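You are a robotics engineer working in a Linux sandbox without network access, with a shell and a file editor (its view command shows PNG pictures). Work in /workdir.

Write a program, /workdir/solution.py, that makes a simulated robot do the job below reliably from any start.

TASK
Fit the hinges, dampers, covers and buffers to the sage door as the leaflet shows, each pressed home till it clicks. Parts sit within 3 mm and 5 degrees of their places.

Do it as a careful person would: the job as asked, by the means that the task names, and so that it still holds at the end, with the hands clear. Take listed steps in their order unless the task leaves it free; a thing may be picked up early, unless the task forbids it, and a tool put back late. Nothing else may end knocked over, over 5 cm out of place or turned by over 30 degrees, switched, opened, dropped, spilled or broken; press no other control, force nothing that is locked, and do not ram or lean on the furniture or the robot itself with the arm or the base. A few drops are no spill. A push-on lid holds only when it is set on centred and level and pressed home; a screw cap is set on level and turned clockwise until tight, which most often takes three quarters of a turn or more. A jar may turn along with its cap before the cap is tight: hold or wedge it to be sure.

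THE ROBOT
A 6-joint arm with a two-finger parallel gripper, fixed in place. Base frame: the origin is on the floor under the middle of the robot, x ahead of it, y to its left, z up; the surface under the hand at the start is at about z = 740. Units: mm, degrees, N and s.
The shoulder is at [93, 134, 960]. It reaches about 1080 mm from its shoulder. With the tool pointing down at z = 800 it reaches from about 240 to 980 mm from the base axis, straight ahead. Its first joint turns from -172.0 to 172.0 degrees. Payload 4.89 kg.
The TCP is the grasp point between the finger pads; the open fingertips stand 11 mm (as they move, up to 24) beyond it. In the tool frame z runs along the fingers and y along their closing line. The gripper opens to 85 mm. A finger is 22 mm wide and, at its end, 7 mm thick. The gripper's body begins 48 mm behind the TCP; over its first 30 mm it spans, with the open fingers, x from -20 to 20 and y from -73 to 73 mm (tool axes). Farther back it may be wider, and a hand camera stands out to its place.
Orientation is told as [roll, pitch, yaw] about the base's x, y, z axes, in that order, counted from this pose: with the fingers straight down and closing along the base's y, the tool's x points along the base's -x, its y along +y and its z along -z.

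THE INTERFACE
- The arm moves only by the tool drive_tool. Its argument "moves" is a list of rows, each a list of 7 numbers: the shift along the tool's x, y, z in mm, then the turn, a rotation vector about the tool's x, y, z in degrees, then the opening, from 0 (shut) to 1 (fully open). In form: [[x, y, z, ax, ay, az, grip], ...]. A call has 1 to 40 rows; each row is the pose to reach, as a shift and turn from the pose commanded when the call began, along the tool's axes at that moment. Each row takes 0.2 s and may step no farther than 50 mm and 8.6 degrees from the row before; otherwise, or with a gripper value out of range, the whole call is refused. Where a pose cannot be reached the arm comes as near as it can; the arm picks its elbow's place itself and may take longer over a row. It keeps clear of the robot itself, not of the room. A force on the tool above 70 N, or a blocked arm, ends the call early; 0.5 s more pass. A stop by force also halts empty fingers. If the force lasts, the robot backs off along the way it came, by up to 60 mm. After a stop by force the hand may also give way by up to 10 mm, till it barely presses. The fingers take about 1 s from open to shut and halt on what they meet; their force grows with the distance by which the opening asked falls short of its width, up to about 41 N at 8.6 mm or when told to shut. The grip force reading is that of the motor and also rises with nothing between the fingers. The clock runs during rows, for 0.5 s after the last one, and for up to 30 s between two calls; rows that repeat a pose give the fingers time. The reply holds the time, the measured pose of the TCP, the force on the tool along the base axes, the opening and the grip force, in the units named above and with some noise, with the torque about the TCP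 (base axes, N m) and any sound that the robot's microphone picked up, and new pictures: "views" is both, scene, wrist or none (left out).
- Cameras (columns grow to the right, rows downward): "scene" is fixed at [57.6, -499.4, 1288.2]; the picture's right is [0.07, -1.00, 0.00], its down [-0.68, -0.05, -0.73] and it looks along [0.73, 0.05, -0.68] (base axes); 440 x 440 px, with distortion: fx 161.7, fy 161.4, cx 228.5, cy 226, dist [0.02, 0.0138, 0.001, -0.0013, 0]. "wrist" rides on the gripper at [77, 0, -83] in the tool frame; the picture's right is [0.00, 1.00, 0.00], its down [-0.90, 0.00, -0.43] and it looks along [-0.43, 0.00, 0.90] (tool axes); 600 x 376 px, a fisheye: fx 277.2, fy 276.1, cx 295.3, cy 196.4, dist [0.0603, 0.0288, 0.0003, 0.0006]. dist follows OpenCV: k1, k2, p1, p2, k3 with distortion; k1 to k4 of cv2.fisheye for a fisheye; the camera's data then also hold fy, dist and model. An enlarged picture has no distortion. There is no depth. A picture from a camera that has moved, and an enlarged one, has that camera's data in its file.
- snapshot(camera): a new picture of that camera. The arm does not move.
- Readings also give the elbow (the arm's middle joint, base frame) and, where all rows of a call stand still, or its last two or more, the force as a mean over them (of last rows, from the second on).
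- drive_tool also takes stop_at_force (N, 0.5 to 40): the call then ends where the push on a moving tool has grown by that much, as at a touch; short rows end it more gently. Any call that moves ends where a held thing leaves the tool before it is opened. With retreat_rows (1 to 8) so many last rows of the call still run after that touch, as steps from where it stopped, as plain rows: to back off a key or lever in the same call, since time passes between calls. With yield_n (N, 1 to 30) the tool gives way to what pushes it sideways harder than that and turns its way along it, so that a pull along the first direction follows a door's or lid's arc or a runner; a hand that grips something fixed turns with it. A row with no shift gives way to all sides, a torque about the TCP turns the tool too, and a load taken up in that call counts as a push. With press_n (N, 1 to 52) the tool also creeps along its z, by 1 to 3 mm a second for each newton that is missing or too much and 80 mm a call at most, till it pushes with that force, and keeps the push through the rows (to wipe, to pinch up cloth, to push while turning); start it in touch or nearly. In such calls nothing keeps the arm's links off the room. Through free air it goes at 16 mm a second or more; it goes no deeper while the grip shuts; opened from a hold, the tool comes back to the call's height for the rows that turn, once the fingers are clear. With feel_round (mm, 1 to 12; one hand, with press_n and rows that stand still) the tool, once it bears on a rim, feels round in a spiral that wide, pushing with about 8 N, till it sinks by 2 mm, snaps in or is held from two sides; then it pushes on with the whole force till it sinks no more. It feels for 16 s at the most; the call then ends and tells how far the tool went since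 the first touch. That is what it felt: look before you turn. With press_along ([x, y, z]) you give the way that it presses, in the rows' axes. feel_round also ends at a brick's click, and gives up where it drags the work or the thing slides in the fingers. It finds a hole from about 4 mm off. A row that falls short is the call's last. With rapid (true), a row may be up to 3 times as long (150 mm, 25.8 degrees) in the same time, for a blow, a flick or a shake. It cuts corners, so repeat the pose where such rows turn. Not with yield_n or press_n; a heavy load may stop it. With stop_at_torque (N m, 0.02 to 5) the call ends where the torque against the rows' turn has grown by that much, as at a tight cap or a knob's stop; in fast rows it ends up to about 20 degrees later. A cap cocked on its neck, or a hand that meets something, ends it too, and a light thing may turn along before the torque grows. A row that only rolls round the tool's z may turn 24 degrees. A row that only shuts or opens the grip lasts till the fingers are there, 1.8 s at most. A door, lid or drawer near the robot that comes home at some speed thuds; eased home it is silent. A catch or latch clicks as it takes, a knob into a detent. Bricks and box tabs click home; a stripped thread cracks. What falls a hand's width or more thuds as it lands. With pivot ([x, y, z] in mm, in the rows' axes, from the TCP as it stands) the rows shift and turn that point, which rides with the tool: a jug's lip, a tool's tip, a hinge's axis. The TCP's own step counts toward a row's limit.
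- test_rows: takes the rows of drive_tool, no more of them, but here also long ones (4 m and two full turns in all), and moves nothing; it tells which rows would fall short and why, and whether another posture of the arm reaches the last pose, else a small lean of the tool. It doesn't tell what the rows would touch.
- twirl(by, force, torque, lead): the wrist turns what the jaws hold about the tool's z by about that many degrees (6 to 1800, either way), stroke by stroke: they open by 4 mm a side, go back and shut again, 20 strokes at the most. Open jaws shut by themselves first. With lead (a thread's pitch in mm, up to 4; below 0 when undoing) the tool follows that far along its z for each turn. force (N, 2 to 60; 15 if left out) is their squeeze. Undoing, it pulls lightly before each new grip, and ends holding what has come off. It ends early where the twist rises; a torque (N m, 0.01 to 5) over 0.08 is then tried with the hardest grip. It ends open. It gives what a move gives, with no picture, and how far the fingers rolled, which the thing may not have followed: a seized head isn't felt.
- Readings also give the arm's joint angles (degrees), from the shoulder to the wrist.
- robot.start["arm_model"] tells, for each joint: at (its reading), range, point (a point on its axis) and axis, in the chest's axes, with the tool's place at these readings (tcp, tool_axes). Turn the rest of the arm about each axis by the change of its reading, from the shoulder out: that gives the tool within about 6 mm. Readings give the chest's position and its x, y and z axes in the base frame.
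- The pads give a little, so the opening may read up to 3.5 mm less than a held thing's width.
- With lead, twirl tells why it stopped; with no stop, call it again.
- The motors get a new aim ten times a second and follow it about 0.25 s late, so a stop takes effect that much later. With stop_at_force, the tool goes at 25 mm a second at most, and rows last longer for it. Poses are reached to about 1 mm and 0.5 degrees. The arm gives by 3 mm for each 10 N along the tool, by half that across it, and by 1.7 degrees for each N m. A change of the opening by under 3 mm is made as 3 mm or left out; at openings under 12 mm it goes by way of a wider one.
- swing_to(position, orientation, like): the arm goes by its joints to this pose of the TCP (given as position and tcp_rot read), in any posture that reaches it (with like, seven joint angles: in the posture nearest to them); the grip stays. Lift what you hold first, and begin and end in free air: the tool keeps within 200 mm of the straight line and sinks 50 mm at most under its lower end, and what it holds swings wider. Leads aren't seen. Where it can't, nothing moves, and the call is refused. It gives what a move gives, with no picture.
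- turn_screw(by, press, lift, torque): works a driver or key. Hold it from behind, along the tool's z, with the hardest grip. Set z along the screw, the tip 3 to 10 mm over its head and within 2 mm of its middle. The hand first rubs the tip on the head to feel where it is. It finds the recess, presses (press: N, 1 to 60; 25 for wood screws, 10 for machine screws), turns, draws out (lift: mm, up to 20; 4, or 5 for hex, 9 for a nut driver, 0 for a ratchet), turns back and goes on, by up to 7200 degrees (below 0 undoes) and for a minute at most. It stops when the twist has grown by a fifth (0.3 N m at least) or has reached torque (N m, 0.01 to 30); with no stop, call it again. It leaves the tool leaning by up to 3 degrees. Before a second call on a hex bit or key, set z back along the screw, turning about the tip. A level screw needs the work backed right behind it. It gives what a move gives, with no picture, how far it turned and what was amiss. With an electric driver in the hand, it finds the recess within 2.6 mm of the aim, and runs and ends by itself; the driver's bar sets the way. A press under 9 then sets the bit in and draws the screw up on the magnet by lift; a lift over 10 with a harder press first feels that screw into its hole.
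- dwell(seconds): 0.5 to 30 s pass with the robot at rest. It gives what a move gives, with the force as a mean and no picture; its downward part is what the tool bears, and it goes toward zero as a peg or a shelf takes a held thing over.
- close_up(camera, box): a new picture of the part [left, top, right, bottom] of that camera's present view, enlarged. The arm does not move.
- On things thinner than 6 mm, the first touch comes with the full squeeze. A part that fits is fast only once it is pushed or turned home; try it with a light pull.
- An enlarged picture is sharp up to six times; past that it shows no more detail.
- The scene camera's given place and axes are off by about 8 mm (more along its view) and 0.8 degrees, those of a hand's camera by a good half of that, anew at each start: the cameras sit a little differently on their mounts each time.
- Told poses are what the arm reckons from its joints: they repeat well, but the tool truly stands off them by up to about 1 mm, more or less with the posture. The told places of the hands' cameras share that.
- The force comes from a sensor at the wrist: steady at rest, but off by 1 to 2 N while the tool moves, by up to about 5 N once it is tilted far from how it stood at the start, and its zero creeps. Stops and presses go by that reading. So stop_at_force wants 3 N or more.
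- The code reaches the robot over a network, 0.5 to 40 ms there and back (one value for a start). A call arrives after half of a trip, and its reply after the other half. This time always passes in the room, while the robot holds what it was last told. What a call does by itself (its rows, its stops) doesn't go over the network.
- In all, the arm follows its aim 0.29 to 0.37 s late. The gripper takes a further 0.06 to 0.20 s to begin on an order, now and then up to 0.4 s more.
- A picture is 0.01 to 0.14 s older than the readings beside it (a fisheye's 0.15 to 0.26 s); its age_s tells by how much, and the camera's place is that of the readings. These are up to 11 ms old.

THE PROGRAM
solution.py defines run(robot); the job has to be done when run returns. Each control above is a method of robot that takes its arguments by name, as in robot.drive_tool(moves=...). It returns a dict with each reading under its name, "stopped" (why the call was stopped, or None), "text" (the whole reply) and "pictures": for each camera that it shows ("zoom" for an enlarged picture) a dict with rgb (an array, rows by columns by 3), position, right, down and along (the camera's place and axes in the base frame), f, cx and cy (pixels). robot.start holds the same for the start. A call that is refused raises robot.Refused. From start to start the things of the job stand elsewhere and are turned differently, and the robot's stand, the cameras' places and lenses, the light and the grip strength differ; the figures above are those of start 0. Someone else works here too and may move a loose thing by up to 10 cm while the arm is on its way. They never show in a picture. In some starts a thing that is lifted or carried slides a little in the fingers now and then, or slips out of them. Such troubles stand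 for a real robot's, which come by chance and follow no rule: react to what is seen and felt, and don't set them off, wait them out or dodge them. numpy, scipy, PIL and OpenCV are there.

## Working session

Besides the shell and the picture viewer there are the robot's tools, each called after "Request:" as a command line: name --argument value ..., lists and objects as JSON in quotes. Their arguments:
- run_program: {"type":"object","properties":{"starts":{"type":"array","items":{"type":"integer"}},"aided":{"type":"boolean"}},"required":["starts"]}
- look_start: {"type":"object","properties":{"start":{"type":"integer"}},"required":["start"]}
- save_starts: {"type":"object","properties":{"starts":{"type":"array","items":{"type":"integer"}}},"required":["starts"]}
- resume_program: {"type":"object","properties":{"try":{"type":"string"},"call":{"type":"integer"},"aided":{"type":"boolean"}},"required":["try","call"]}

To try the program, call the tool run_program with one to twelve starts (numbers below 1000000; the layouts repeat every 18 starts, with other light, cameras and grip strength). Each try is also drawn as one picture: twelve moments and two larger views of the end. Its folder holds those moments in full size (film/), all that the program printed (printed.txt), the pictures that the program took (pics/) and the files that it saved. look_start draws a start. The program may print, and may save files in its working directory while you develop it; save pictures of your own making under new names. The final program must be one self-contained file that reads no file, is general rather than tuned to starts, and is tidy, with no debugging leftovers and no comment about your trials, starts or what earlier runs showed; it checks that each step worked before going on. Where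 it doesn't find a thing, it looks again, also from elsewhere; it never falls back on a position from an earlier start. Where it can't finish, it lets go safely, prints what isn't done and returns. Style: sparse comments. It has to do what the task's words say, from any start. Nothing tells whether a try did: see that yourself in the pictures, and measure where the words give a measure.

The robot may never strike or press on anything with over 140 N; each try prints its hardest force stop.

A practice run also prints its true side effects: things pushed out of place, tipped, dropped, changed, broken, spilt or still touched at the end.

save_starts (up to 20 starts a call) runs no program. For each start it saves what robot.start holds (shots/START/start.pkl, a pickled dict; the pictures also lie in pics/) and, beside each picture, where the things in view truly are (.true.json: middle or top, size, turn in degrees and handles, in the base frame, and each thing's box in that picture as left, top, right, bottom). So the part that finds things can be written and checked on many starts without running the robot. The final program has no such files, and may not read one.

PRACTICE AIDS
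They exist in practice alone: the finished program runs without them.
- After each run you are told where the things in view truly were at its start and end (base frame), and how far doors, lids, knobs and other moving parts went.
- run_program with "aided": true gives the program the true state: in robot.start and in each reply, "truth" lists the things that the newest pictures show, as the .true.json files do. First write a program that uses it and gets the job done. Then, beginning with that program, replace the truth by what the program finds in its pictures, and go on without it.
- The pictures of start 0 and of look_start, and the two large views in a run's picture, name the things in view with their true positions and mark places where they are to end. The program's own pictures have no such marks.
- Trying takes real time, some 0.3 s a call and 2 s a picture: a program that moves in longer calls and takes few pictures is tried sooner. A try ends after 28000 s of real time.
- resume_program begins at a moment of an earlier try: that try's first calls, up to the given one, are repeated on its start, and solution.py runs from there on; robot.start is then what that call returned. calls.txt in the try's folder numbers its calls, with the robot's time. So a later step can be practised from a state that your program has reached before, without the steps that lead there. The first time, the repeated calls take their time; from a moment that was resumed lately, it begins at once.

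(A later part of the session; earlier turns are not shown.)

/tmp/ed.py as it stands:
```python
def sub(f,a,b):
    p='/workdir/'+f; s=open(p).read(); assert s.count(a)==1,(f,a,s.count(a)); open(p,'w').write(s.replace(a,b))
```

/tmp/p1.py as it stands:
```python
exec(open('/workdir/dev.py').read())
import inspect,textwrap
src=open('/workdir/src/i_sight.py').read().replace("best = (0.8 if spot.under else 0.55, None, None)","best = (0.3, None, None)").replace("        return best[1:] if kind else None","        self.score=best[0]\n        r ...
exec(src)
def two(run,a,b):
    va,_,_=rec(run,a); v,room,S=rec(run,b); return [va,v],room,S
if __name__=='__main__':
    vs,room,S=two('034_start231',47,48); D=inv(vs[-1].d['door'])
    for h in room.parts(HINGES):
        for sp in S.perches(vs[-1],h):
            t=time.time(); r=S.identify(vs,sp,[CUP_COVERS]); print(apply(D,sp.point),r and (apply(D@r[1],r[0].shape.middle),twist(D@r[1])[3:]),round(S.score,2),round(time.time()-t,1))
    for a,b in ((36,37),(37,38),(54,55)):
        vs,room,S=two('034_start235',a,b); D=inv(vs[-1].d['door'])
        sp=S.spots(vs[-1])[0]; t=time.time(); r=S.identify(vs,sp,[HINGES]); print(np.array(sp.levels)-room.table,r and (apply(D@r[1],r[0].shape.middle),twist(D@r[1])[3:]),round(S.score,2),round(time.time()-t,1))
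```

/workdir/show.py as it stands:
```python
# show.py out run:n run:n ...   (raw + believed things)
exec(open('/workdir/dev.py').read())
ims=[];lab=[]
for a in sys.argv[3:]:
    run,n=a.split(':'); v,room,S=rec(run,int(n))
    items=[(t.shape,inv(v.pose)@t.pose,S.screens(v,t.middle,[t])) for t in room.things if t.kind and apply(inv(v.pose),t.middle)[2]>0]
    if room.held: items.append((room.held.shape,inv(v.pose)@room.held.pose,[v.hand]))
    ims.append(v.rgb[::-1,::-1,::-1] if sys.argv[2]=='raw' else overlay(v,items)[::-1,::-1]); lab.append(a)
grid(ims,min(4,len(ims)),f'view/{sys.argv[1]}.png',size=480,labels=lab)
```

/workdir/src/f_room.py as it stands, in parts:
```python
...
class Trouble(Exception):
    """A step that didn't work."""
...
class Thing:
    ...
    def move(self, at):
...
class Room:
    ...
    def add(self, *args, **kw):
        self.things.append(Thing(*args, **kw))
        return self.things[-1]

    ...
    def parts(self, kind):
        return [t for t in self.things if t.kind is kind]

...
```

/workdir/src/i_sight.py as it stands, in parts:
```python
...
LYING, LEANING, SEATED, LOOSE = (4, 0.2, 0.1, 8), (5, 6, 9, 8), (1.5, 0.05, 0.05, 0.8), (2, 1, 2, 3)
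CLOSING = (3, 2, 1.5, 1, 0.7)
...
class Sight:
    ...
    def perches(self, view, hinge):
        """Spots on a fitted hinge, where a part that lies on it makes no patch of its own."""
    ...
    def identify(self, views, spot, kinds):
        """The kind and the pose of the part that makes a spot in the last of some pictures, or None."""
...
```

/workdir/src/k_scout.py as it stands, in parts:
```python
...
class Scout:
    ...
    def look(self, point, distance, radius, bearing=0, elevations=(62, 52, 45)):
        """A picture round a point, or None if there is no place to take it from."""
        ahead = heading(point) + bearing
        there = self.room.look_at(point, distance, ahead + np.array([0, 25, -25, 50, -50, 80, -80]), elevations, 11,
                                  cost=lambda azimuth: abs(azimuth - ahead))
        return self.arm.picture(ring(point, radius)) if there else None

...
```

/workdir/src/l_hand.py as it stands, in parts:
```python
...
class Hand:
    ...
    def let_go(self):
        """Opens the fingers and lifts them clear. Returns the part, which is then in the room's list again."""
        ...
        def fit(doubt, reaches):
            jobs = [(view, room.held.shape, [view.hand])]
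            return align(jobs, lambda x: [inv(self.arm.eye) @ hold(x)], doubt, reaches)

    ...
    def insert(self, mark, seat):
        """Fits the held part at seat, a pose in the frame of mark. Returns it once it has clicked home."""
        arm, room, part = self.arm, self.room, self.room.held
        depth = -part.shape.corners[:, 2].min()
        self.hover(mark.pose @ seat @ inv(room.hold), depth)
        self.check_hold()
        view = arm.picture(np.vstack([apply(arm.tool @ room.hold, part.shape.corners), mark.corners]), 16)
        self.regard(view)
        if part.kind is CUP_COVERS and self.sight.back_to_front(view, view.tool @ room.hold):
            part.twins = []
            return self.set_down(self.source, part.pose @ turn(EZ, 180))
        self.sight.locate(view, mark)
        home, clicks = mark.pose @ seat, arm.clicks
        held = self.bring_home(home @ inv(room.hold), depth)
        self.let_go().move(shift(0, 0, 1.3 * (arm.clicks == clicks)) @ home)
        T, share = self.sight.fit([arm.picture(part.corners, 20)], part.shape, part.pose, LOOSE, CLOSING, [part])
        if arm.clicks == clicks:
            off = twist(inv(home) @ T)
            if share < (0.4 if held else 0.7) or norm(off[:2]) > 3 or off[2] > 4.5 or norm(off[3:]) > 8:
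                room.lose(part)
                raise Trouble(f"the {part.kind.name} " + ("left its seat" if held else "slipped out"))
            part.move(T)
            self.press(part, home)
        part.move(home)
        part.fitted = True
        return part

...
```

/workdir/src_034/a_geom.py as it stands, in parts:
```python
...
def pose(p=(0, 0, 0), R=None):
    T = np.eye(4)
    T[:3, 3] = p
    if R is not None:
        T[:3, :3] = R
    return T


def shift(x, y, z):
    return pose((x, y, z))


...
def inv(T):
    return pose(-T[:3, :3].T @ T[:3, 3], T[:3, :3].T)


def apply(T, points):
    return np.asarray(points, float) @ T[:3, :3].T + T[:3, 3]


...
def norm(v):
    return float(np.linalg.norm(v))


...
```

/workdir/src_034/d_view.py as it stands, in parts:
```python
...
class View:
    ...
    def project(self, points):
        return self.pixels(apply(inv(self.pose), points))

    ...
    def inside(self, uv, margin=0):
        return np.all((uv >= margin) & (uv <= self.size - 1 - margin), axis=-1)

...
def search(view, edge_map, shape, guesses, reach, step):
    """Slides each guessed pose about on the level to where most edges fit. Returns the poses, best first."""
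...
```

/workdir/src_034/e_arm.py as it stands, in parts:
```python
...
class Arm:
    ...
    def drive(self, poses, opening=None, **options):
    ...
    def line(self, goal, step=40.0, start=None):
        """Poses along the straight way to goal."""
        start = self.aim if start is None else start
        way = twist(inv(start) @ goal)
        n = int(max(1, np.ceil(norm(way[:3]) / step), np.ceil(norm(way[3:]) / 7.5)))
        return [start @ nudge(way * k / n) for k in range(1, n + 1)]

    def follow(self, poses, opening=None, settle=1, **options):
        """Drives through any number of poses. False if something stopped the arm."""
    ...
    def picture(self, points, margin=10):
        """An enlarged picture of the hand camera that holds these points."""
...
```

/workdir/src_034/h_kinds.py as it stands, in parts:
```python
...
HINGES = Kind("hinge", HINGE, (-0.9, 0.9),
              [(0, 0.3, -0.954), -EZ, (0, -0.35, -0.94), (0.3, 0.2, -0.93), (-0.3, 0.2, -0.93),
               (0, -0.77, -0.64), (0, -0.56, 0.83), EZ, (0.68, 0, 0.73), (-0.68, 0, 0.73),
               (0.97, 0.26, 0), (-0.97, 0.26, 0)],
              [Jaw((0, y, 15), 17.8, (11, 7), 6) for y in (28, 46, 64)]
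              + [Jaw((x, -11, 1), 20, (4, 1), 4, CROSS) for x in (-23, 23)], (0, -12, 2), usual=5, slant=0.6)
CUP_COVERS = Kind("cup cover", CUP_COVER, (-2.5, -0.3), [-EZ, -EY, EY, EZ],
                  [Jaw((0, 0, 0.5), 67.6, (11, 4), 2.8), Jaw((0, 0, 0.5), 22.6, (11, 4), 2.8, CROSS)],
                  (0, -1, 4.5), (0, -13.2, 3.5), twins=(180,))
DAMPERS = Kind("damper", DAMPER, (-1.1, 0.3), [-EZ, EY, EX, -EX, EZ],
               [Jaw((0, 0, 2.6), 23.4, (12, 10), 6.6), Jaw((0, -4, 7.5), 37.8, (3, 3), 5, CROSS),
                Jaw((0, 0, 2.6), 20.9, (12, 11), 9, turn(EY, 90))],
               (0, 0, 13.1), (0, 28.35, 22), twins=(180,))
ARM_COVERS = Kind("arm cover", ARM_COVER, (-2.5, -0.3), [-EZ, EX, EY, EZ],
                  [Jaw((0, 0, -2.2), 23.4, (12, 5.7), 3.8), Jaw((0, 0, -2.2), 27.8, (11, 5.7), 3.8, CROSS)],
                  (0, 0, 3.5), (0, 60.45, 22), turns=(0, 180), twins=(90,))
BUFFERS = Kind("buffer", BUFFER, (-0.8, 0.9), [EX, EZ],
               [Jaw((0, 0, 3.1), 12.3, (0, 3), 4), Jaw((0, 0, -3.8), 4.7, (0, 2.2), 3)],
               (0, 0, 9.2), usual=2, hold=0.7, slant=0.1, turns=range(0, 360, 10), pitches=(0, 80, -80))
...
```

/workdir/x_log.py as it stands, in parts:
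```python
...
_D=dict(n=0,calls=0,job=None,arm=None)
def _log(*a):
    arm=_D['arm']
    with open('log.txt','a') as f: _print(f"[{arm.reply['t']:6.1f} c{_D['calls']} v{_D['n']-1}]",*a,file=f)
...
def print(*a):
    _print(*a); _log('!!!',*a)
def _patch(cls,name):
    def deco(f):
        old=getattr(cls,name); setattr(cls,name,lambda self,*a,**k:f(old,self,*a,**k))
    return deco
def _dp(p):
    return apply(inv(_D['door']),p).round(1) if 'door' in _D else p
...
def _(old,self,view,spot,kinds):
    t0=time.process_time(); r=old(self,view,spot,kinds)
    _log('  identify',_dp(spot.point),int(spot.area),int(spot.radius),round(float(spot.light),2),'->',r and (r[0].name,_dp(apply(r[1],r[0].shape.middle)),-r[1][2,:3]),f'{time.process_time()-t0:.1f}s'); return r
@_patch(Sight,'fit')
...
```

```bash
cd /workdir; export OMP_NUM_THREADS=1; python3 - <<'EOF'
import glob,re,collections
import numpy as np
D=collections.defaultdict(list)
for f in glob.glob('runs/03[1-4]_*/log.txt'):
    L=open(f).read().split('\n')
    for a,b in zip(L,L[1:]):
        m=re.search(r'fit (\w+) \[(.*)\] ([\d.]+)',b)
        if 'push 2 ' in a and m: D[m.group(1)].append([float(m.group(3))]+[float(x) for x in m.group(2).split()])
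for k,v in D.items():
    v=np.array(v); print(k,len(v),np.sort(v[:,0])[:6],np.median(v[:,0]),np.abs(v[:,1:]).max(0))
EOF
cat > /tmp/p2.py <<'EOF'
exec(open('/tmp/p1.py').read().split("if __name__")[0])
import re,random
random.seed(int(sys.argv[1]))
pairs=[]
for f in sorted(glob.glob('/workdir/runs/03[134]_*/log.txt')):
    run=f.split('/')[-2]; seen=set(); on=False
    for l in open(f):
        on|='right hinge' in l
        if 'identify' in l and on: seen.add(int(re.search(r' v(\d+)\]',l).group(1)))
    pairs+=[(run,n) for n in seen]
random.shuffle(pairs); done=0
for run,n in pairs:
    vs,room,S=two(run,n-1,n); D=inv(vs[-1].d['door'])
    for h in room.parts(HINGES):
        if not h.fitted or not all(v.inside(v.project(h.corners),2).mean()>.9 and norm(v.pose[:3,3]-h.middle)<260 for v in vs): continue
        if any(not t.fitted and t.kind and norm(t.middle-h.middle)<70 for t in room.things): continue
        on=[t for t in room.things if t.fitted and t is not h and norm(t.middle-h.middle)<60]
        kinds=[CUP_COVERS,DAMPERS,ARM_COVERS,BUFFERS]; kind=kinds[len(on)]
        def go(kind):
            room.things=[t for t in room.things if t.kind is not kind or t in on]; out=[]
            for sp in S.perches(vs[-1],h):
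                r=S.identify(vs,sp,[kind]); out.append((round(S.score,2),r and apply(inv(h.pose)@r[1],r[0].shape.middle).round()))
            return max(out,key=lambda o:o[0])
        print(run,n,'FALSE',kind.name,go(kind),flush=True)
        if on:
            t=on.pop(); print(run,n,'TRUE ',t.kind.name,go(t.kind),flush=True)
        done+=1
    if done>=7: break
EOF
(timeout 560 python3 /tmp/p2.py 1 > /tmp/p2a.txt 2>&1 &  timeout 560 python3 /tmp/p2.py 2 > /tmp/p2b.txt 2>&1; wait); cat /tmp/p2a.txt /tmp/p2b.txt
```

```text
HINGE 59 [0.8  0.81 0.84 0.85 0.86 0.87] 0.91 [0.79 0.73 0.74 0.49 0.32 0.42]
CUP_COVER 58 [0.66 0.7  0.89 0.89 0.89 0.89] 0.92 [0.76 1.06 1.3  0.79 0.29 0.29]
DAMPER 59 [0.95 0.95 0.96 0.96 0.96 0.96] 0.98 [0.62 0.81 0.8  0.96 0.39 0.36]
ARM_COVER 59 [0.64 0.81 0.82 0.9  0.91 0.91] 0.91 [1.17 1.17 0.61 0.59 0.14 0.36]
BUFFER 69 [0.76 0.82 0.84 0.85 0.86 0.87] 0.92 [1.54 1.09 0.39 0.18 0.2  0.07]
034_start231 47 FALSE cup cover (np.float64(1.16), array([ -1., -13.,   6.]))
034_start231 48 FALSE cup cover (np.float64(1.18), array([ -1., -13.,   6.]))
034_start231 47 FALSE cup cover (np.float64(1.16), array([ -1., -13.,   6.]))
034_start231 48 FALSE cup cover (np.float64(1.18), array([ -1., -13.,   6.]))
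```

```bash
cd /workdir; python3 - <<'EOF'
exec(open('/tmp/ed.py').read())
sub('src/l_hand.py','''        self.let_go().move(shift(0, 0, 1.3 * (arm.clicks == clicks)) @ home)
        T, share = self.sight.fit([arm.picture(part.corners, 20)], part.shape, part.pose, LOOSE, CLOSING, [part])
        if arm.clicks == clicks:
            off''','''        self.let_go().move(shift(0, 0, 1.3) @ home)
        if arm.clicks == clicks:
            T, share = self.sight.fit([arm.picture(part.corners, 20)], part.shape, part.pose, LOOSE, CLOSING, [part])
            off''')
EOF
cat > x_drop2.py <<'EOF'


# ---- dev only: lets go of parts over their seats on purpose, to practise finding them again
_R=dict(rng=None,done=set(),key=None,left=None)
@_patch(Job,'fit')
def _(old,self,kind,side):
    _R['key']=(kind.name,side); r=old(self,kind,side)
    if side==0 and kind is not BUFFERS and self.hinges[0]:
        for b in (-45,20): self.scout.look(self.hinges[0].middle,220,70,b)
        _log('PERCHVIEW')
    return r
@_patch(Hand,'hover')
def _(old,self,goal,depth):
    if _R['rng'] is None: _R['rng']=np.random.default_rng(int(abs(self.arm.robot.start['position'][0])*10))
    old(self,goal,depth); rng=_R['rng']; arm=self.arm
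    if 'truth' not in arm.robot.start or _R['key'] in _R['done']: return
    _R['done'].add(_R['key']); u=rng.random()
    if u<0.4:
        T=shift(*rng.normal(0,5,2),depth+rng.uniform(6,26))@goal
        arm.follow(arm.line(T,20)); _drop(arm); raise Trouble('test drop')
    if u<0.9: _R['left']=goal[2,3]+rng.uniform(3,depth+12)
def _drop(arm):
    _log('DROP',_D['room'].held.kind.name,'at',_dp(apply(arm.tool@_D['room'].hold,[0,0,0])))
    arm.drive([arm.aim]*3,min(85,arm.width+10)); arm.follow(arm.line(shift(0,0,22)@arm.aim,20)); arm.drive([arm.aim]*3,0)
@_patch(Arm,'follow')
def _(old,self,poses,*a,**o):
    z=_R['left']
    if z is None or poses[-1][2,3]>z: return old(self,poses,*a,**o)
    _R['left']=None; keep=[T for T in poses if T[2,3]>z]
    if keep: old(self,keep,*a,**o)
    _drop(self); self.stopped='test drop'; raise Trouble('test drop')
@_patch(Scout,'search_hinges')
def _(old,self,p,r):
    _log('search hinges',_dp(p),r); old(self,p,r)
@_patch(Hand,'press')
def _(old,self,part,seat):
    _log('press',part.kind.name); old(self,part,seat)
EOF
python3 - <<'EOF'
exec(open('/tmp/ed.py').read())
sub('x_log.py',"_log('  identify',_dp(spot.point),","_log('  identify'+' perch'*bool(spot.under),_dp(spot.point),")
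EOF
./mk.sh x_log.py x_drop2.py; python3 -c "import solution"
```

```text
(no output)
```

Request:
run_program --starts '[300,301,302,303]' --aided true

```text
start 300: the program ran to its end; ended at 1224 s after 660 calls; force stops 0; side effects: none; picture: runs/035_start300/film.png
truly, at the start (base frame, mm): press-in hinge middle [633.0, 425.0, 753.0], turned 6.0 degrees; press-in hinge middle [891.0, 332.0, 770.0], turned -73.0 degrees; cup cover middle [997.0, -321.0, 744.0], turned -53.0 degrees; cup cover middle [688.0, -196.0, 744.0], turned 73.0 degrees; hinge damper middle [901.0, -271.0, 750.0], turned 149.0 degrees; hinge damper middle [792.0, -218.0, 750.0], turned 78.0 degrees; arm cover middle [746.0, -303.0, 745.0], turned 68.0 degrees; arm cover middle [639.0, -349.0, 745.0], turned 138.0 degrees; door buffer middle [694.0, 324.0, 746.0], turned -92.0 degrees; door buffer middle [706.0, 553.0, 746.0], turned -1.0 degrees
truly, at the end (base frame, mm): press-in hinge middle [901.0, -59.0, 793.0], turned -89.0 degrees; press-in hinge middle [901.0, 161.0, 793.0], turned -89.0 degrees; cup cover middle [860.0, -60.0, 790.0], turned -90.0 degrees; cup cover middle [860.0, 160.0, 790.0], turned -90.0 degrees; hinge damper middle [897.0, 161.0, 811.0], turned -89.0 degrees; hinge damper middle [897.0, -59.0, 811.0], turned -89.0 degrees; arm cover middle [933.0, 161.0, 806.0], turned 91.0 degrees; arm cover middle [933.0, -59.0, 806.0], turned -89.0 degrees; door buffer middle [700.0, 200.0, 787.0], turned 83.0 degrees; door buffer middle [701.0, -100.0, 787.0], turned -51.0 degrees; bored sage door middle [785.0, 50.0, 776.0], turned -90.0 degrees
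left cup cover: stopped in row 6: the held thing left the tool; the commanded pose is now the measured one
left cup cover: test drop
right damper: test drop
left arm cover: test drop
left arm cover: stopped in row 11: the held thing left the tool; the commanded pose is now the measured one
left buffer: the buffer slipped out
right buffer: the buffer slipped out
all parts are fitted

start 301: the program ran to its end; ended at 5163 s after 1937 calls; force stops 0; side effects: none; picture: runs/035_start301/film.png
truly, at the start (base frame, mm): press-in hinge middle [518.0, 374.0, 753.0], turned 167.0 degrees; press-in hinge middle [530.0, 516.0, 753.0], turned 36.0 degrees; cup cover middle [752.0, -354.0, 744.0], turned -105.0 degrees; cup cover middle [850.0, -191.0, 744.0], turned 66.0 degrees; hinge damper middle [812.0, -280.0, 750.0], turned 154.0 degrees; hinge damper middle [424.0, -47.0, 750.0], turned -21.0 degrees; arm cover middle [541.0, -248.0, 745.0], turned -24.0 degrees; arm cover middle [523.0, -74.0, 745.0], turned 165.0 degrees; door buffer middle [807.0, 438.0, 746.0], turned 125.0 degrees; door buffer middle [785.0, 482.0, 746.0], turned -87.0 degrees
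truly, at the end (base frame, mm): press-in hinge middle [800.0, 41.0, 793.0], turned -90.0 degrees; press-in hinge middle [801.0, 261.0, 793.0], turned -90.0 degrees; cup cover middle [760.0, 261.0, 790.0], turned -91.0 degrees; cup cover middle [759.0, 41.0, 790.0], turned -91.0 degrees; hinge damper middle [796.0, 41.0, 812.0], turned -89.0 degrees; hinge damper middle [797.0, 261.0, 811.0], turned -91.0 degrees; arm cover middle [833.0, 260.0, 806.0], turned 90.0 degrees; arm cover middle [833.0, 41.0, 807.0], turned -91.0 degrees; door buffer middle [599.0, 1.0, 787.0], turned -129.0 degrees; door buffer middle [600.0, 301.0, 787.0], turned 67.0 degrees; bored sage door middle [684.0, 151.0, 776.0], turned -90.0 degrees
left hinge: test drop
right hinge: test drop
right damper: test drop
right damper: the arm fell short
right damper: row 1 steps farther than a row can; nothing moved
right damper: the arm fell short
right damper: the arm fell short
right damper: the arm fell short
right damper: the arm fell short
right damper: the arm fell short
right damper: row 1 steps farther than a row can; nothing moved
right damper: the arm fell short
right damper: the arm fell short
right damper: the arm fell short
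right damper: the arm fell short
right damper: the arm fell short
right damper: the arm fell short
right damper: the arm fell short
right damper: the arm fell short
right damper: the arm fell short
right damper: no damper to be had
right arm cover: the arm cover slipped out
right arm cover: the arm fell short
right arm cover: no arm cover to be had
right arm cover: the arm fell short
right arm cover: no arm cover to be had
right arm cover: the arm fell short
right arm cover: no arm cover to be had
right arm cover: no arm cover to be had
left buffer: the buffer slipped out
left buffer: the buffer isn't where it was
right buffer: the buffer isn't where it was
not fitted: right damper, right arm cover

start 302: the program ran to its end; ended at 1312 s after 657 calls; force stops 0; side effects: none; picture: runs/035_start302/film.png
truly, at the start (base frame, mm): press-in hinge middle [786.0, 567.0, 764.0], turned 94.0 degrees; press-in hinge middle [846.0, 386.0, 770.0], turned 77.0 degrees; cup cover middle [712.0, -215.0, 744.0], turned 18.0 degrees; cup cover middle [574.0, -161.0, 744.0], turned -17.0 degrees; hinge damper middle [590.0, -313.0, 750.0], turned 84.0 degrees; hinge damper middle [915.0, -154.0, 750.0], turned 58.0 degrees; arm cover middle [938.0, -206.0, 745.0], turned -177.0 degrees; arm cover middle [507.0, 83.0, 745.0], turned 64.0 degrees; door buffer middle [519.0, 479.0, 746.0], turned -19.0 degrees; door buffer middle [553.0, 218.0, 746.0], turned 97.0 degrees
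truly, at the end (base frame, mm): press-in hinge middle [850.0, 210.0, 793.0], turned -90.0 degrees; press-in hinge middle [850.0, -10.0, 793.0], turned -90.0 degrees; cup cover middle [809.0, 210.0, 790.0], turned -90.0 degrees; cup cover middle [809.0, -10.0, 790.0], turned -90.0 degrees; hinge damper middle [846.0, -9.0, 811.0], turned -90.0 degrees; hinge damper middle [846.0, 210.0, 811.0], turned -90.0 degrees; arm cover middle [882.0, -9.0, 806.0], turned -89.0 degrees; arm cover middle [882.0, 210.0, 806.0], turned 90.0 degrees; door buffer middle [649.0, -50.0, 787.0], turned -95.0 degrees; door buffer middle [649.0, 250.0, 787.0], turned -146.0 degrees; bored sage door middle [734.0, 100.0, 776.0], turned -90.0 degrees
right hinge: test drop
left cup cover: test drop
left damper: stopped in row 11: the held thing left the tool; the commanded pose is now the measured one
right damper: test drop
right damper: stopped in row 21: the held thing left the tool; the commanded pose is now the measured one
left arm cover: test drop
left buffer: test drop
left buffer: the buffer left its seat
right buffer: test drop
all parts are fitted

start 303: the program ran to its end; ended at 2156 s after 1151 calls; force stops 0; side effects: none; picture: runs/035_start303/film.png
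truly, at the start (base frame, mm): press-in hinge middle [677.0, 275.0, 762.0], turned 127.0 degrees; press-in hinge middle [567.0, 304.0, 753.0], turned -176.0 degrees; cup cover middle [807.0, -341.0, 744.0], turned -6.0 degrees; cup cover middle [478.0, -206.0, 744.0], turned 94.0 degrees; hinge damper middle [750.0, -271.0, 750.0], turned 174.0 degrees; hinge damper middle [843.0, -437.0, 750.0], turned 133.0 degrees; arm cover middle [625.0, -230.0, 745.0], turned 170.0 degrees; arm cover middle [775.0, -481.0, 745.0], turned -7.0 degrees; door buffer middle [541.0, -67.0, 746.0], turned -26.0 degrees; bored sage door middle [735.0, 0.0, 776.0], turned -90.0 degrees
truly, at the end (base frame, mm): press-in hinge middle [851.0, -109.0, 793.0], turned -89.0 degrees; press-in hinge middle [850.0, 110.0, 793.0], turned -90.0 degrees; cup cover middle [809.0, 110.0, 790.0], turned -90.0 degrees; cup cover middle [810.0, -110.0, 790.0], turned -90.0 degrees; hinge damper middle [846.0, 110.0, 811.0], turned -90.0 degrees; hinge damper middle [847.0, -110.0, 811.0], turned -88.0 degrees; arm cover middle [883.0, -109.0, 806.0], turned 91.0 degrees; arm cover middle [882.0, 110.0, 806.0], turned 91.0 degrees; door buffer middle [652.0, -150.0, 794.0], turned -147.0 degrees; door buffer middle [649.0, 149.0, 787.0], turned 152.0 degrees; bored sage door middle [735.0, 0.0, 776.0], turned -90.0 degrees
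left hinge: test drop
left cup cover: test drop
left damper: test drop
left damper: something is in the way
left damper: something is in the way
left damper: something is in the way
left buffer: the buffer slipped out
right buffer: test drop
right buffer: the buffer didn't click
right buffer: the buffer didn't click
right buffer: the buffer didn't click
right buffer: the buffer didn't click
right buffer: the buffer didn't click
right buffer: the buffer didn't click
right buffer: the buffer didn't click
right buffer: the buffer didn't click
right buffer: the buffer didn't click
right buffer: the buffer didn't click
right buffer: the buffer didn't click
right buffer: the buffer didn't click
right buffer: the buffer didn't click
right buffer: the buffer didn't click
not fitted: right buffer
```

```bash
cd /workdir; grep -n '===== right damper' -A48 runs/035_start301/log.txt | cut -c1-175 | cut -d- -f2- | grep -v 'took\|fit HINGE'
```

```text
132:[ 394.1 c240 v57] ===== right damper
[ 394.1 c240 v57] pick fit damper [430.2 126.9 -35.5] cost 34 w 23.4 open 43 lean 0/0 [ 0.    0.   19.87]
[ 398.2 c243 v58]   fit DAMPER [-0.42 -0.54  0.03  0.   -0.    0.26] 0.99
[ 398.2 c243 v58]   fit DAMPER [ 0.46  0.47  0.02 -0.    0.    0.25] 0.82
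[ 403.9 c246 v58]   touch 0.11 lat [-0.21 -0.23] True
[ 403.9 c246 v58]   fit DAMPER [-0.    0.02  0.03  0.   -0.   -0.  ] 0.99
[ 408.5 c249 v58]   picked True width 23.6 35.0 [ 0.08  0.    0.11  0.   -0.31  0.  ]
[ 416.1 c252 v58] DROP damper at [110.7 122.8  44.2]
[ 420.8 c255 v58] !!! right damper: test drop
[ 424.0 c257 v58] inspect [110.6 118.6   2. ]
[ 426.1 c259 v59] search hinges [110.6 118.6   2. ] 100
[ 431.2 c263 v61]   identify perch [110.2  76.2   8. ] 0 24 -0.5 -> None 6.9s
[ 431.2 c263 v61]   identify perch [110.3 110.2  21. ] 0 24 -0.5 -> None 13.8s
[ 431.2 c263 v61]   identify perch [110.3 133.2  21. ] 0 24 -0.5 -> None 15.2s
[ 431.2 c263 v61]   identify perch [110.4 156.2  21. ] 0 24 -0.5 -> None 13.8s
[ 464.9 c267 v63] inspect [-170.2  -58.9    8. ]
[ 467.3 c269 v64] survey 0
[ 480.3 c281 v70] inspect [ 496.1 -393.2  -38. ]
[ 485.3 c283 v71] inspect [548.7 357.4 -38. ]
[ 488.8 c285 v72] search hinges [0. 0. 0.] inf
[ 495.9 c289 v74]   identify perch [-110.2   75.5    8. ] 0 24 -0.5 -> None 10.1s
[ 495.9 c289 v74]   identify perch [-109.9  109.5   21. ] 0 24 -0.5 -> None 16.8s
[ 495.9 c289 v74]   identify perch [-109.6  132.5   21. ] 0 24 -0.5 -> None 17.3s
[ 495.9 c289 v74]   identify perch [-109.4  155.5   21. ] 0 24 -0.5 -> None 14.4s
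[ 530.4 c293 v76]   identify perch [110.2  76.2   8. ] 0 24 -0.5 -> None 6.1s
[ 530.4 c293 v76]   identify perch [110.3 110.2  21. ] 0 24 -0.5 -> None 11.7s
[ 530.4 c293 v76]   identify perch [110.3 133.2  21. ] 0 24 -0.5 -> None 13.9s
[ 530.4 c293 v76]   identify perch [110.4 156.2  21. ] 0 24 -0.5 -> None 11.5s
[ 530.4 c293 v76] stock {'hinge': 2, 'cup cover': 2, 'damper': 1, 'arm cover': 2, 'buffer': 2}
[ 530.4 c293 v76] survey 35
[ 574.3 c305 v82] inspect [-289.2 -169.6  -38. ]
[ 577.9 c307 v83] inspect [-248.6   28.2  -26.2]
[ 579.7 c309 v84] inspect [-249.4  -19.9  -26.2]
[ 581.1 c311 v85] inspect [-630.7 -202.9  -38. ]
[ 583.5 c313 v86] inspect [561.1 412.7 -38. ]
[ 583.5 c313 v86] inspect [564.3 372.2 -38. ]
[ 589.8 c315 v87] inspect [  42.4 -519.4  -38. ]
[ 593.9 c316 v87] !!! right damper: the arm fell short
[ 595.2 c317 v87] survey 0
[ 608.8 c329 v93] inspect [ 495.3 -393.5  -38. ]
[ 613.9 c331 v94] inspect [546.6 354.9 -38. ]
[ 617.4 c333 v95] search hinges [0. 0. 0.] inf
[ 624.3 c337 v97]   identify perch [-110.2   75.5    8. ] 0 24 -0.5 -> None 7.0s
[ 624.3 c337 v97]   identify perch [-109.9  109.5   21. ] 0 24 -0.5 -> None 12.9s
[ 624.3 c337 v97]   identify perch [-109.6  132.5   21. ] 0 24 -0.5 -> None 14.3s
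[ 624.3 c337 v97]   identify perch [-109.4  155.5   21. ] 0 24 -0.5 -> None 11.7s
[ 658.8 c341 v99]   identify perch [110.2  76.2   8. ] 0 24 -0.5 -> None 6.4s
[ 658.8 c341 v99]   identify perch [110.3 110.2  21. ] 0 24 -0.5 -> None 16.1s
[ 658.8 c341 v99]   identify perch [110.3 133.2  21. ] 0 24 -0.5 -> None 12.1s
```

```bash
cd /workdir; grep -n '===== right buffer' -A48 runs/035_start303/log.txt | cut -c1-165 | cut -d- -f2- | grep -v 'took\|fit HINGE'; grep -h 'identify perch.*array' runs/035_start30*/log.txt | cut -c1-170 | awk 'NR<=30'
```

```text
370:[1331.7 c650 v172] ===== right buffer
[1331.7 c650 v172] pick turn buffer [-357.1  205.6  -39.8] cost 18 w 12.3 open 32 lean 10/10 [-20.34   0.    -0.49]
[1338.1 c653 v173]   fit BUFFER [-0.    0.03  0.43 -0.03  0.   -0.  ] 1.0
[1343.2 c656 v173]   touch 0.21 lat [-0.28  0.34] True
[1343.2 c656 v173]   fit BUFFER [-0.    0.    0.01 -0.    0.   -0.  ] 1.0
[1347.2 c659 v173]   picked True width 12.4 35.4 [ 0.92  0.   -0.23 -0.   -0.3   0.  ]
[1347.2 c659 v173] set down [-0.   1.7 20.5]
[1358.6 c663 v173]   touch -0.67 lat [-0.25 -0.39] True
[1361.3 c665 v173] pick fit buffer [0.  0.  0.2] cost 146 w 12.3 open 32 lean 10/80 [-20.25   0.    15.81]
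[1362.9 c667 v174]   fit BUFFER [-0.    0.25  0.07 -0.1  -0.   -0.  ] 1.0
[1367.9 c670 v174]   touch -0.12 lat [0.13 0.08] True
[1367.9 c670 v174]   fit BUFFER [-0.01 -0.01 -0.26  0.01 -0.   -0.  ] 1.0
[1371.8 c673 v174]   picked True width 12.0 35.8 [-0.26  0.   -0.44  0.    0.1   0.  ]
[1378.0 c675 v174] DROP buffer at [141.8 -83.4  24. ]
[1382.3 c678 v174] !!! right buffer: test drop
[1385.0 c680 v174] inspect [142.1 -83.5   8. ]
[1389.7 c684 v176]   identify [140.8 -82.2   8. ] 144 7 0.27 -> ('buffer', array([142. , -83.1,  13. ]), array([-0.02, -0.  ,  1.  ])) 0.6s
[1389.7 c684 v176] search hinges [142.1 -83.5   8. ] 100
[1389.7 c684 v176] pick turn buffer [142.  -83.1  13. ] cost 49 w 12.3 open 32 lean 79/10 [13.04 15.55 -5.05]
[1404.9 c686 v177]   fit BUFFER [-0.25 -0.41 -1.72  1.67 -1.31 -0.08] 1.0
[1412.5 c691 v177]   picked True width 12.0 35.5 [-0.34  0.    0.42 -0.    0.07  0.  ]
[1412.5 c691 v177] set down [-0.   6.2 20.5]
[1423.6 c695 v177]   touch -0.63 lat [-0.23  0.05] True
[1426.2 c697 v177] pick fit buffer [0.  0.  0.2] cost 171 w 12.3 open 32 lean 10/80 [13.02 15.51 15.81]
[1430.8 c700 v178]   fit BUFFER [-0.29  0.24  0.76  0.3   0.35  0.  ] 0.76
[1435.8 c703 v178]   touch -0.2 lat [ 0.26 -0.14] True
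[1435.8 c703 v178]   fit BUFFER [-0.01  0.01 -0.31  0.05  0.06  0.  ] 0.76
[1439.8 c706 v178]   picked True width 12.0 35.5 [ 0.52 -0.   -0.3  -0.    0.3  -0.  ]
[1444.9 c708 v179]   in hand [-0.2   0.13 -0.01 -0.   -0.03 -0.03] 0.68 free [-0.2   0.12 -0.01 -0.   -0.06 -0.04] 0.68
[1444.9 c708 v179]   fit BUFFER_HOLE [-1.14 -0.88  0.    0.   -0.    0.  ] 1.0
[1444.9 c708 v179]   fit BUFFER_HOLE [ 0.25  0.04 -0.    0.   -0.    0.  ] 1.0
[1449.9 c711 v179]   touch 1.49 lat [-0.33 -0.18] True
[1451.5 c712 v179]   push 16 [-0.33 -0.28  1.19] F [ 3.08  1.32 13.7 ] w 12.0
[1453.2 c713 v179]   push 23 [-0.33 -0.58  1.09] F [ 4.05  1.28 21.1 ] w 12.0
[1454.8 c714 v179]   push 29 [-0.03 -0.88  0.89] F [ 4.85  1.18 27.27] w 12.0
[1456.5 c715 v179]   push 2 [ 0.07 -0.58  2.49] F [0.8  2.22 8.44] w 12.0
[1459.3 c718 v180]   fit BUFFER [-0.31 -1.22  0.37  0.19 -0.06  0.07] 1.0
[1459.3 c718 v180] press buffer
[1466.5 c722 v180]   touch 7.0 lat [0.34 0.63] True
[1468.1 c723 v180]   push 27 [1.05 2.13 6.  ] F [-1.88 -0.07 20.57] w 0.0
[1469.8 c724 v180]   push 35 [1.05 1.83 5.9 ] F [-2.43  0.34 33.59] w 0.0
[1471.4 c725 v180]   push 45 [1.85 2.82 5.7 ] F [-3.39  0.59 43.16] w 0.0
[1473.0 c726 v180]   push 2 [0.34 0.93 6.7 ] F [-0.31 -0.33 12.52] w 0.0
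[1474.3 c727 v180] !!! right buffer: the buffer didn't click
[1475.5 c728 v180] pick fit buffer [148.4 -87.    2.8] cost 16 w 12.3 open 32 lean 0/0 [ 0.  0. 25.]
[1478.0 c730 v181]   fit BUFFER [0.09 0.26 0.93 0.93 0.14 0.23] 1.0
[1485.7 c735 v181]   picked True width 12.0 35.7 [ 0.49  0.    0.13  0.   -0.02  0.  ]
[1490.6 c737 v182]   in hand [ 0.21  0.    0.25 -0.01 -0.01  0.  ] 0.74 free [-0.15  0.03  0.86 -0.   -0.28  0.  ] 0.73
[ 442.9 c185 v56]   identify perch [-110.3   75.2    8. ] 0 24 -0.5 -> ('cup cover', array([-106. ,   72.6,    5.9]), array([-0., -0., -1.])) 1.0s
[ 344.7 c191 v60]   identify perch [-109.7   75.4    8. ] 0 24 -0.5 -> ('cup cover', array([-114. ,   75.1,    6. ]), array([-0., -0., -1.])) 1.2s
[1054.1 c476 v149]   identify perch [-109.9  109.9   21. ] 0 24 -0.5 -> ('damper', array([-109.7,  109.2,   26.6]), array([ 0.  ,  0.09, -1.  ])) 3.7s
```

```bash
cd /workdir; python3 show.py out raw 035_start301:59 035_start301:60 035_start301:61 035_start303:176 035_start303:177 035_start303:178 035_start303:179 035_start303:180; python3 -c "
import cv2; im=cv2.imread('/workdir/view/out.png'); cv2.imwrite('/workdir/view/out.png',cv2.resize(im,None,fx=.75,fy=.75,interpolation=cv2.INTER_AREA))"; grep -n 'left damper: test drop' -A75 runs/035_start303/log.txt | grep -v 'inspect\|perch.*None' | cut -c1-170 | cut -d- -f2- | head -30; grep -n 'in the way' -B4 runs/035_start303/log.txt | cut -c1-170 | cut -d- -f2- | head -20
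```

```text
142:[ 452.9 c259 v69] !!! left damper: test drop
[ 460.9 c265 v71]   identify [-79.8 123.    2. ] 343 20 -0.38 -> None 18.0s
[ 481.2 c267 v72]   identify [-79.8 123.    2. ] 343 20 -0.38 -> None 20.7s
[ 481.2 c267 v72] search hinges [-110.3  109.     8. ] 100
[ 543.6 c279 v78]   identify [-146.1  115.3    2. ] 435 19 -0.31 -> None 19.4s
[ 566.4 c281 v79]   identify [-77.6 124.6   2. ] 357 19 -0.42 -> None 19.1s
[ 595.2 c288 v82] survey 0
[ 617.8 c304 v90] search hinges [0. 0. 0.] inf
[ 659.5 c313 v94] stock {'hinge': 2, 'cup cover': 2, 'damper': 1, 'arm cover': 2, 'buffer': 2}
[ 659.5 c313 v94] pick fit damper [436.9 107.9 -35.5] cost 34 w 23.4 open 43 lean 0/0 [ 0.    0.   19.87]
[ 692.6 c315 v95]   fit DAMPER [ 0.15 -0.09  0.02  0.   -0.   -0.18] 1.0
[ 692.6 c315 v95]   fit DAMPER [-0.18  0.02  0.02 -0.    0.   -0.2 ] 0.82
[ 699.0 c318 v95]   touch 0.37 lat [0.6  0.03] True
[ 699.0 c318 v95]   fit DAMPER [ 0.01 -0.08  0.02  0.    0.    0.  ] 1.0
[ 703.3 c321 v95]   picked True width 23.6 35.7 [-0.63  0.   -0.03  0.    0.09  0.  ]
[ 710.3 c324 v96]   in hand [-0.6   0.06 -0.01  0.03 -0.07 -0.09] 0.98 free [-0.39  0.08 -0.24  0.02  0.18 -0.1 ] 0.97
[ 710.3 c324 v96]   took [-0.6   0.06 -0.01  0.03 -0.07 -0.09]
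[ 710.3 c324 v96]   fit HINGE [ 0.05 -0.18  0.    0.   -0.    0.07] 0.44
[ 710.3 c324 v96]   fit HINGE [ 0.03  1.2   0.    0.   -0.    0.12] 0.44
[ 714.5 c327 v96] !!! left damper: something is in the way
[ 715.7 c328 v96] set down [438.6 104.9 -18.2]
[ 725.4 c332 v96]   touch -0.1 lat [ 0.3 -0.6] True
[ 735.2 c339 v98]   identify [441.2 103.4 -38. ] 845 20 -0.38 -> ('damper', array([437.1, 106.5, -35.5]), array([-0., -0., -1.])) 0.8s
[ 735.2 c339 v98] search hinges [436.7 107.9 -38. ] 100
[ 742.4 c345 v101] survey 0
[ 763.6 c361 v109] search hinges [0. 0. 0.] inf
[ 803.0 c369 v113] stock {'hinge': 2, 'cup cover': 2, 'damper': 1, 'arm cover': 2, 'buffer': 2}
[ 803.0 c369 v113] pick fit damper [437.1 106.5 -35.5] cost 52 w 23.4 open 43 lean 10/10 [ 0.   3.  19.6]
[ 836.1 c371 v114]   fit DAMPER [-0.1  -0.66  0.02  0.   -0.    0.02] 0.97
[ 836.1 c371 v114]   fit DAMPER [ 0.1   0.59  0.01 -0.    0.   -0.  ] 0.79
[ 710.3 c324 v96]   in hand [-0.6   0.06 -0.01  0.03 -0.07 -0.09] 0.98 free [-0.39  0.08 -0.24  0.02  0.18 -0.1 ] 0.97
[ 710.3 c324 v96]   took [-0.6   0.06 -0.01  0.03 -0.07 -0.09]
[ 710.3 c324 v96]   fit HINGE [ 0.05 -0.18  0.    0.   -0.    0.07] 0.44
[ 710.3 c324 v96]   fit HINGE [ 0.03  1.2   0.    0.   -0.    0.12] 0.44
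180:[ 714.5 c327 v96] !!! left damper: something is in the way
-
[ 853.3 c380 v115]   in hand [-0.84  0.1  -0.06  0.02 -0.23  0.01] 0.98 free [-0.6   0.09 -0.34  0.02 -0.07  0.  ] 0.98
[ 853.3 c380 v115]   took [-0.84  0.1  -0.06  0.02 -0.23  0.01]
[ 853.3 c380 v115]   fit HINGE [ 0.1   0.59  0.    0.    0.   -0.04] 0.42
[ 853.3 c380 v115]   fit HINGE [0.21 0.07 0.   0.   0.   0.09] 0.3
210:[ 857.6 c383 v115] !!! left damper: something is in the way
-
[ 994.1 c435 v134]   in hand [-0.25  0.04 -0.02  0.01  0.02 -0.04] 0.98 free [ 0.02  0.03 -0.32  0.02  0.28 -0.05] 0.98
[ 994.1 c435 v134]   took [-0.25  0.04 -0.02  0.01  0.02 -0.04]
[ 994.1 c435 v134]   fit HINGE [-0.14 -0.22  0.    0.    0.   -0.13] 0.51
[ 994.1 c435 v134]   fit HINGE [-0.13  0.27  0.    0.    0.   -0.13] 0.51
240:[ 998.5 c438 v134] !!! left damper: something is in the way
```

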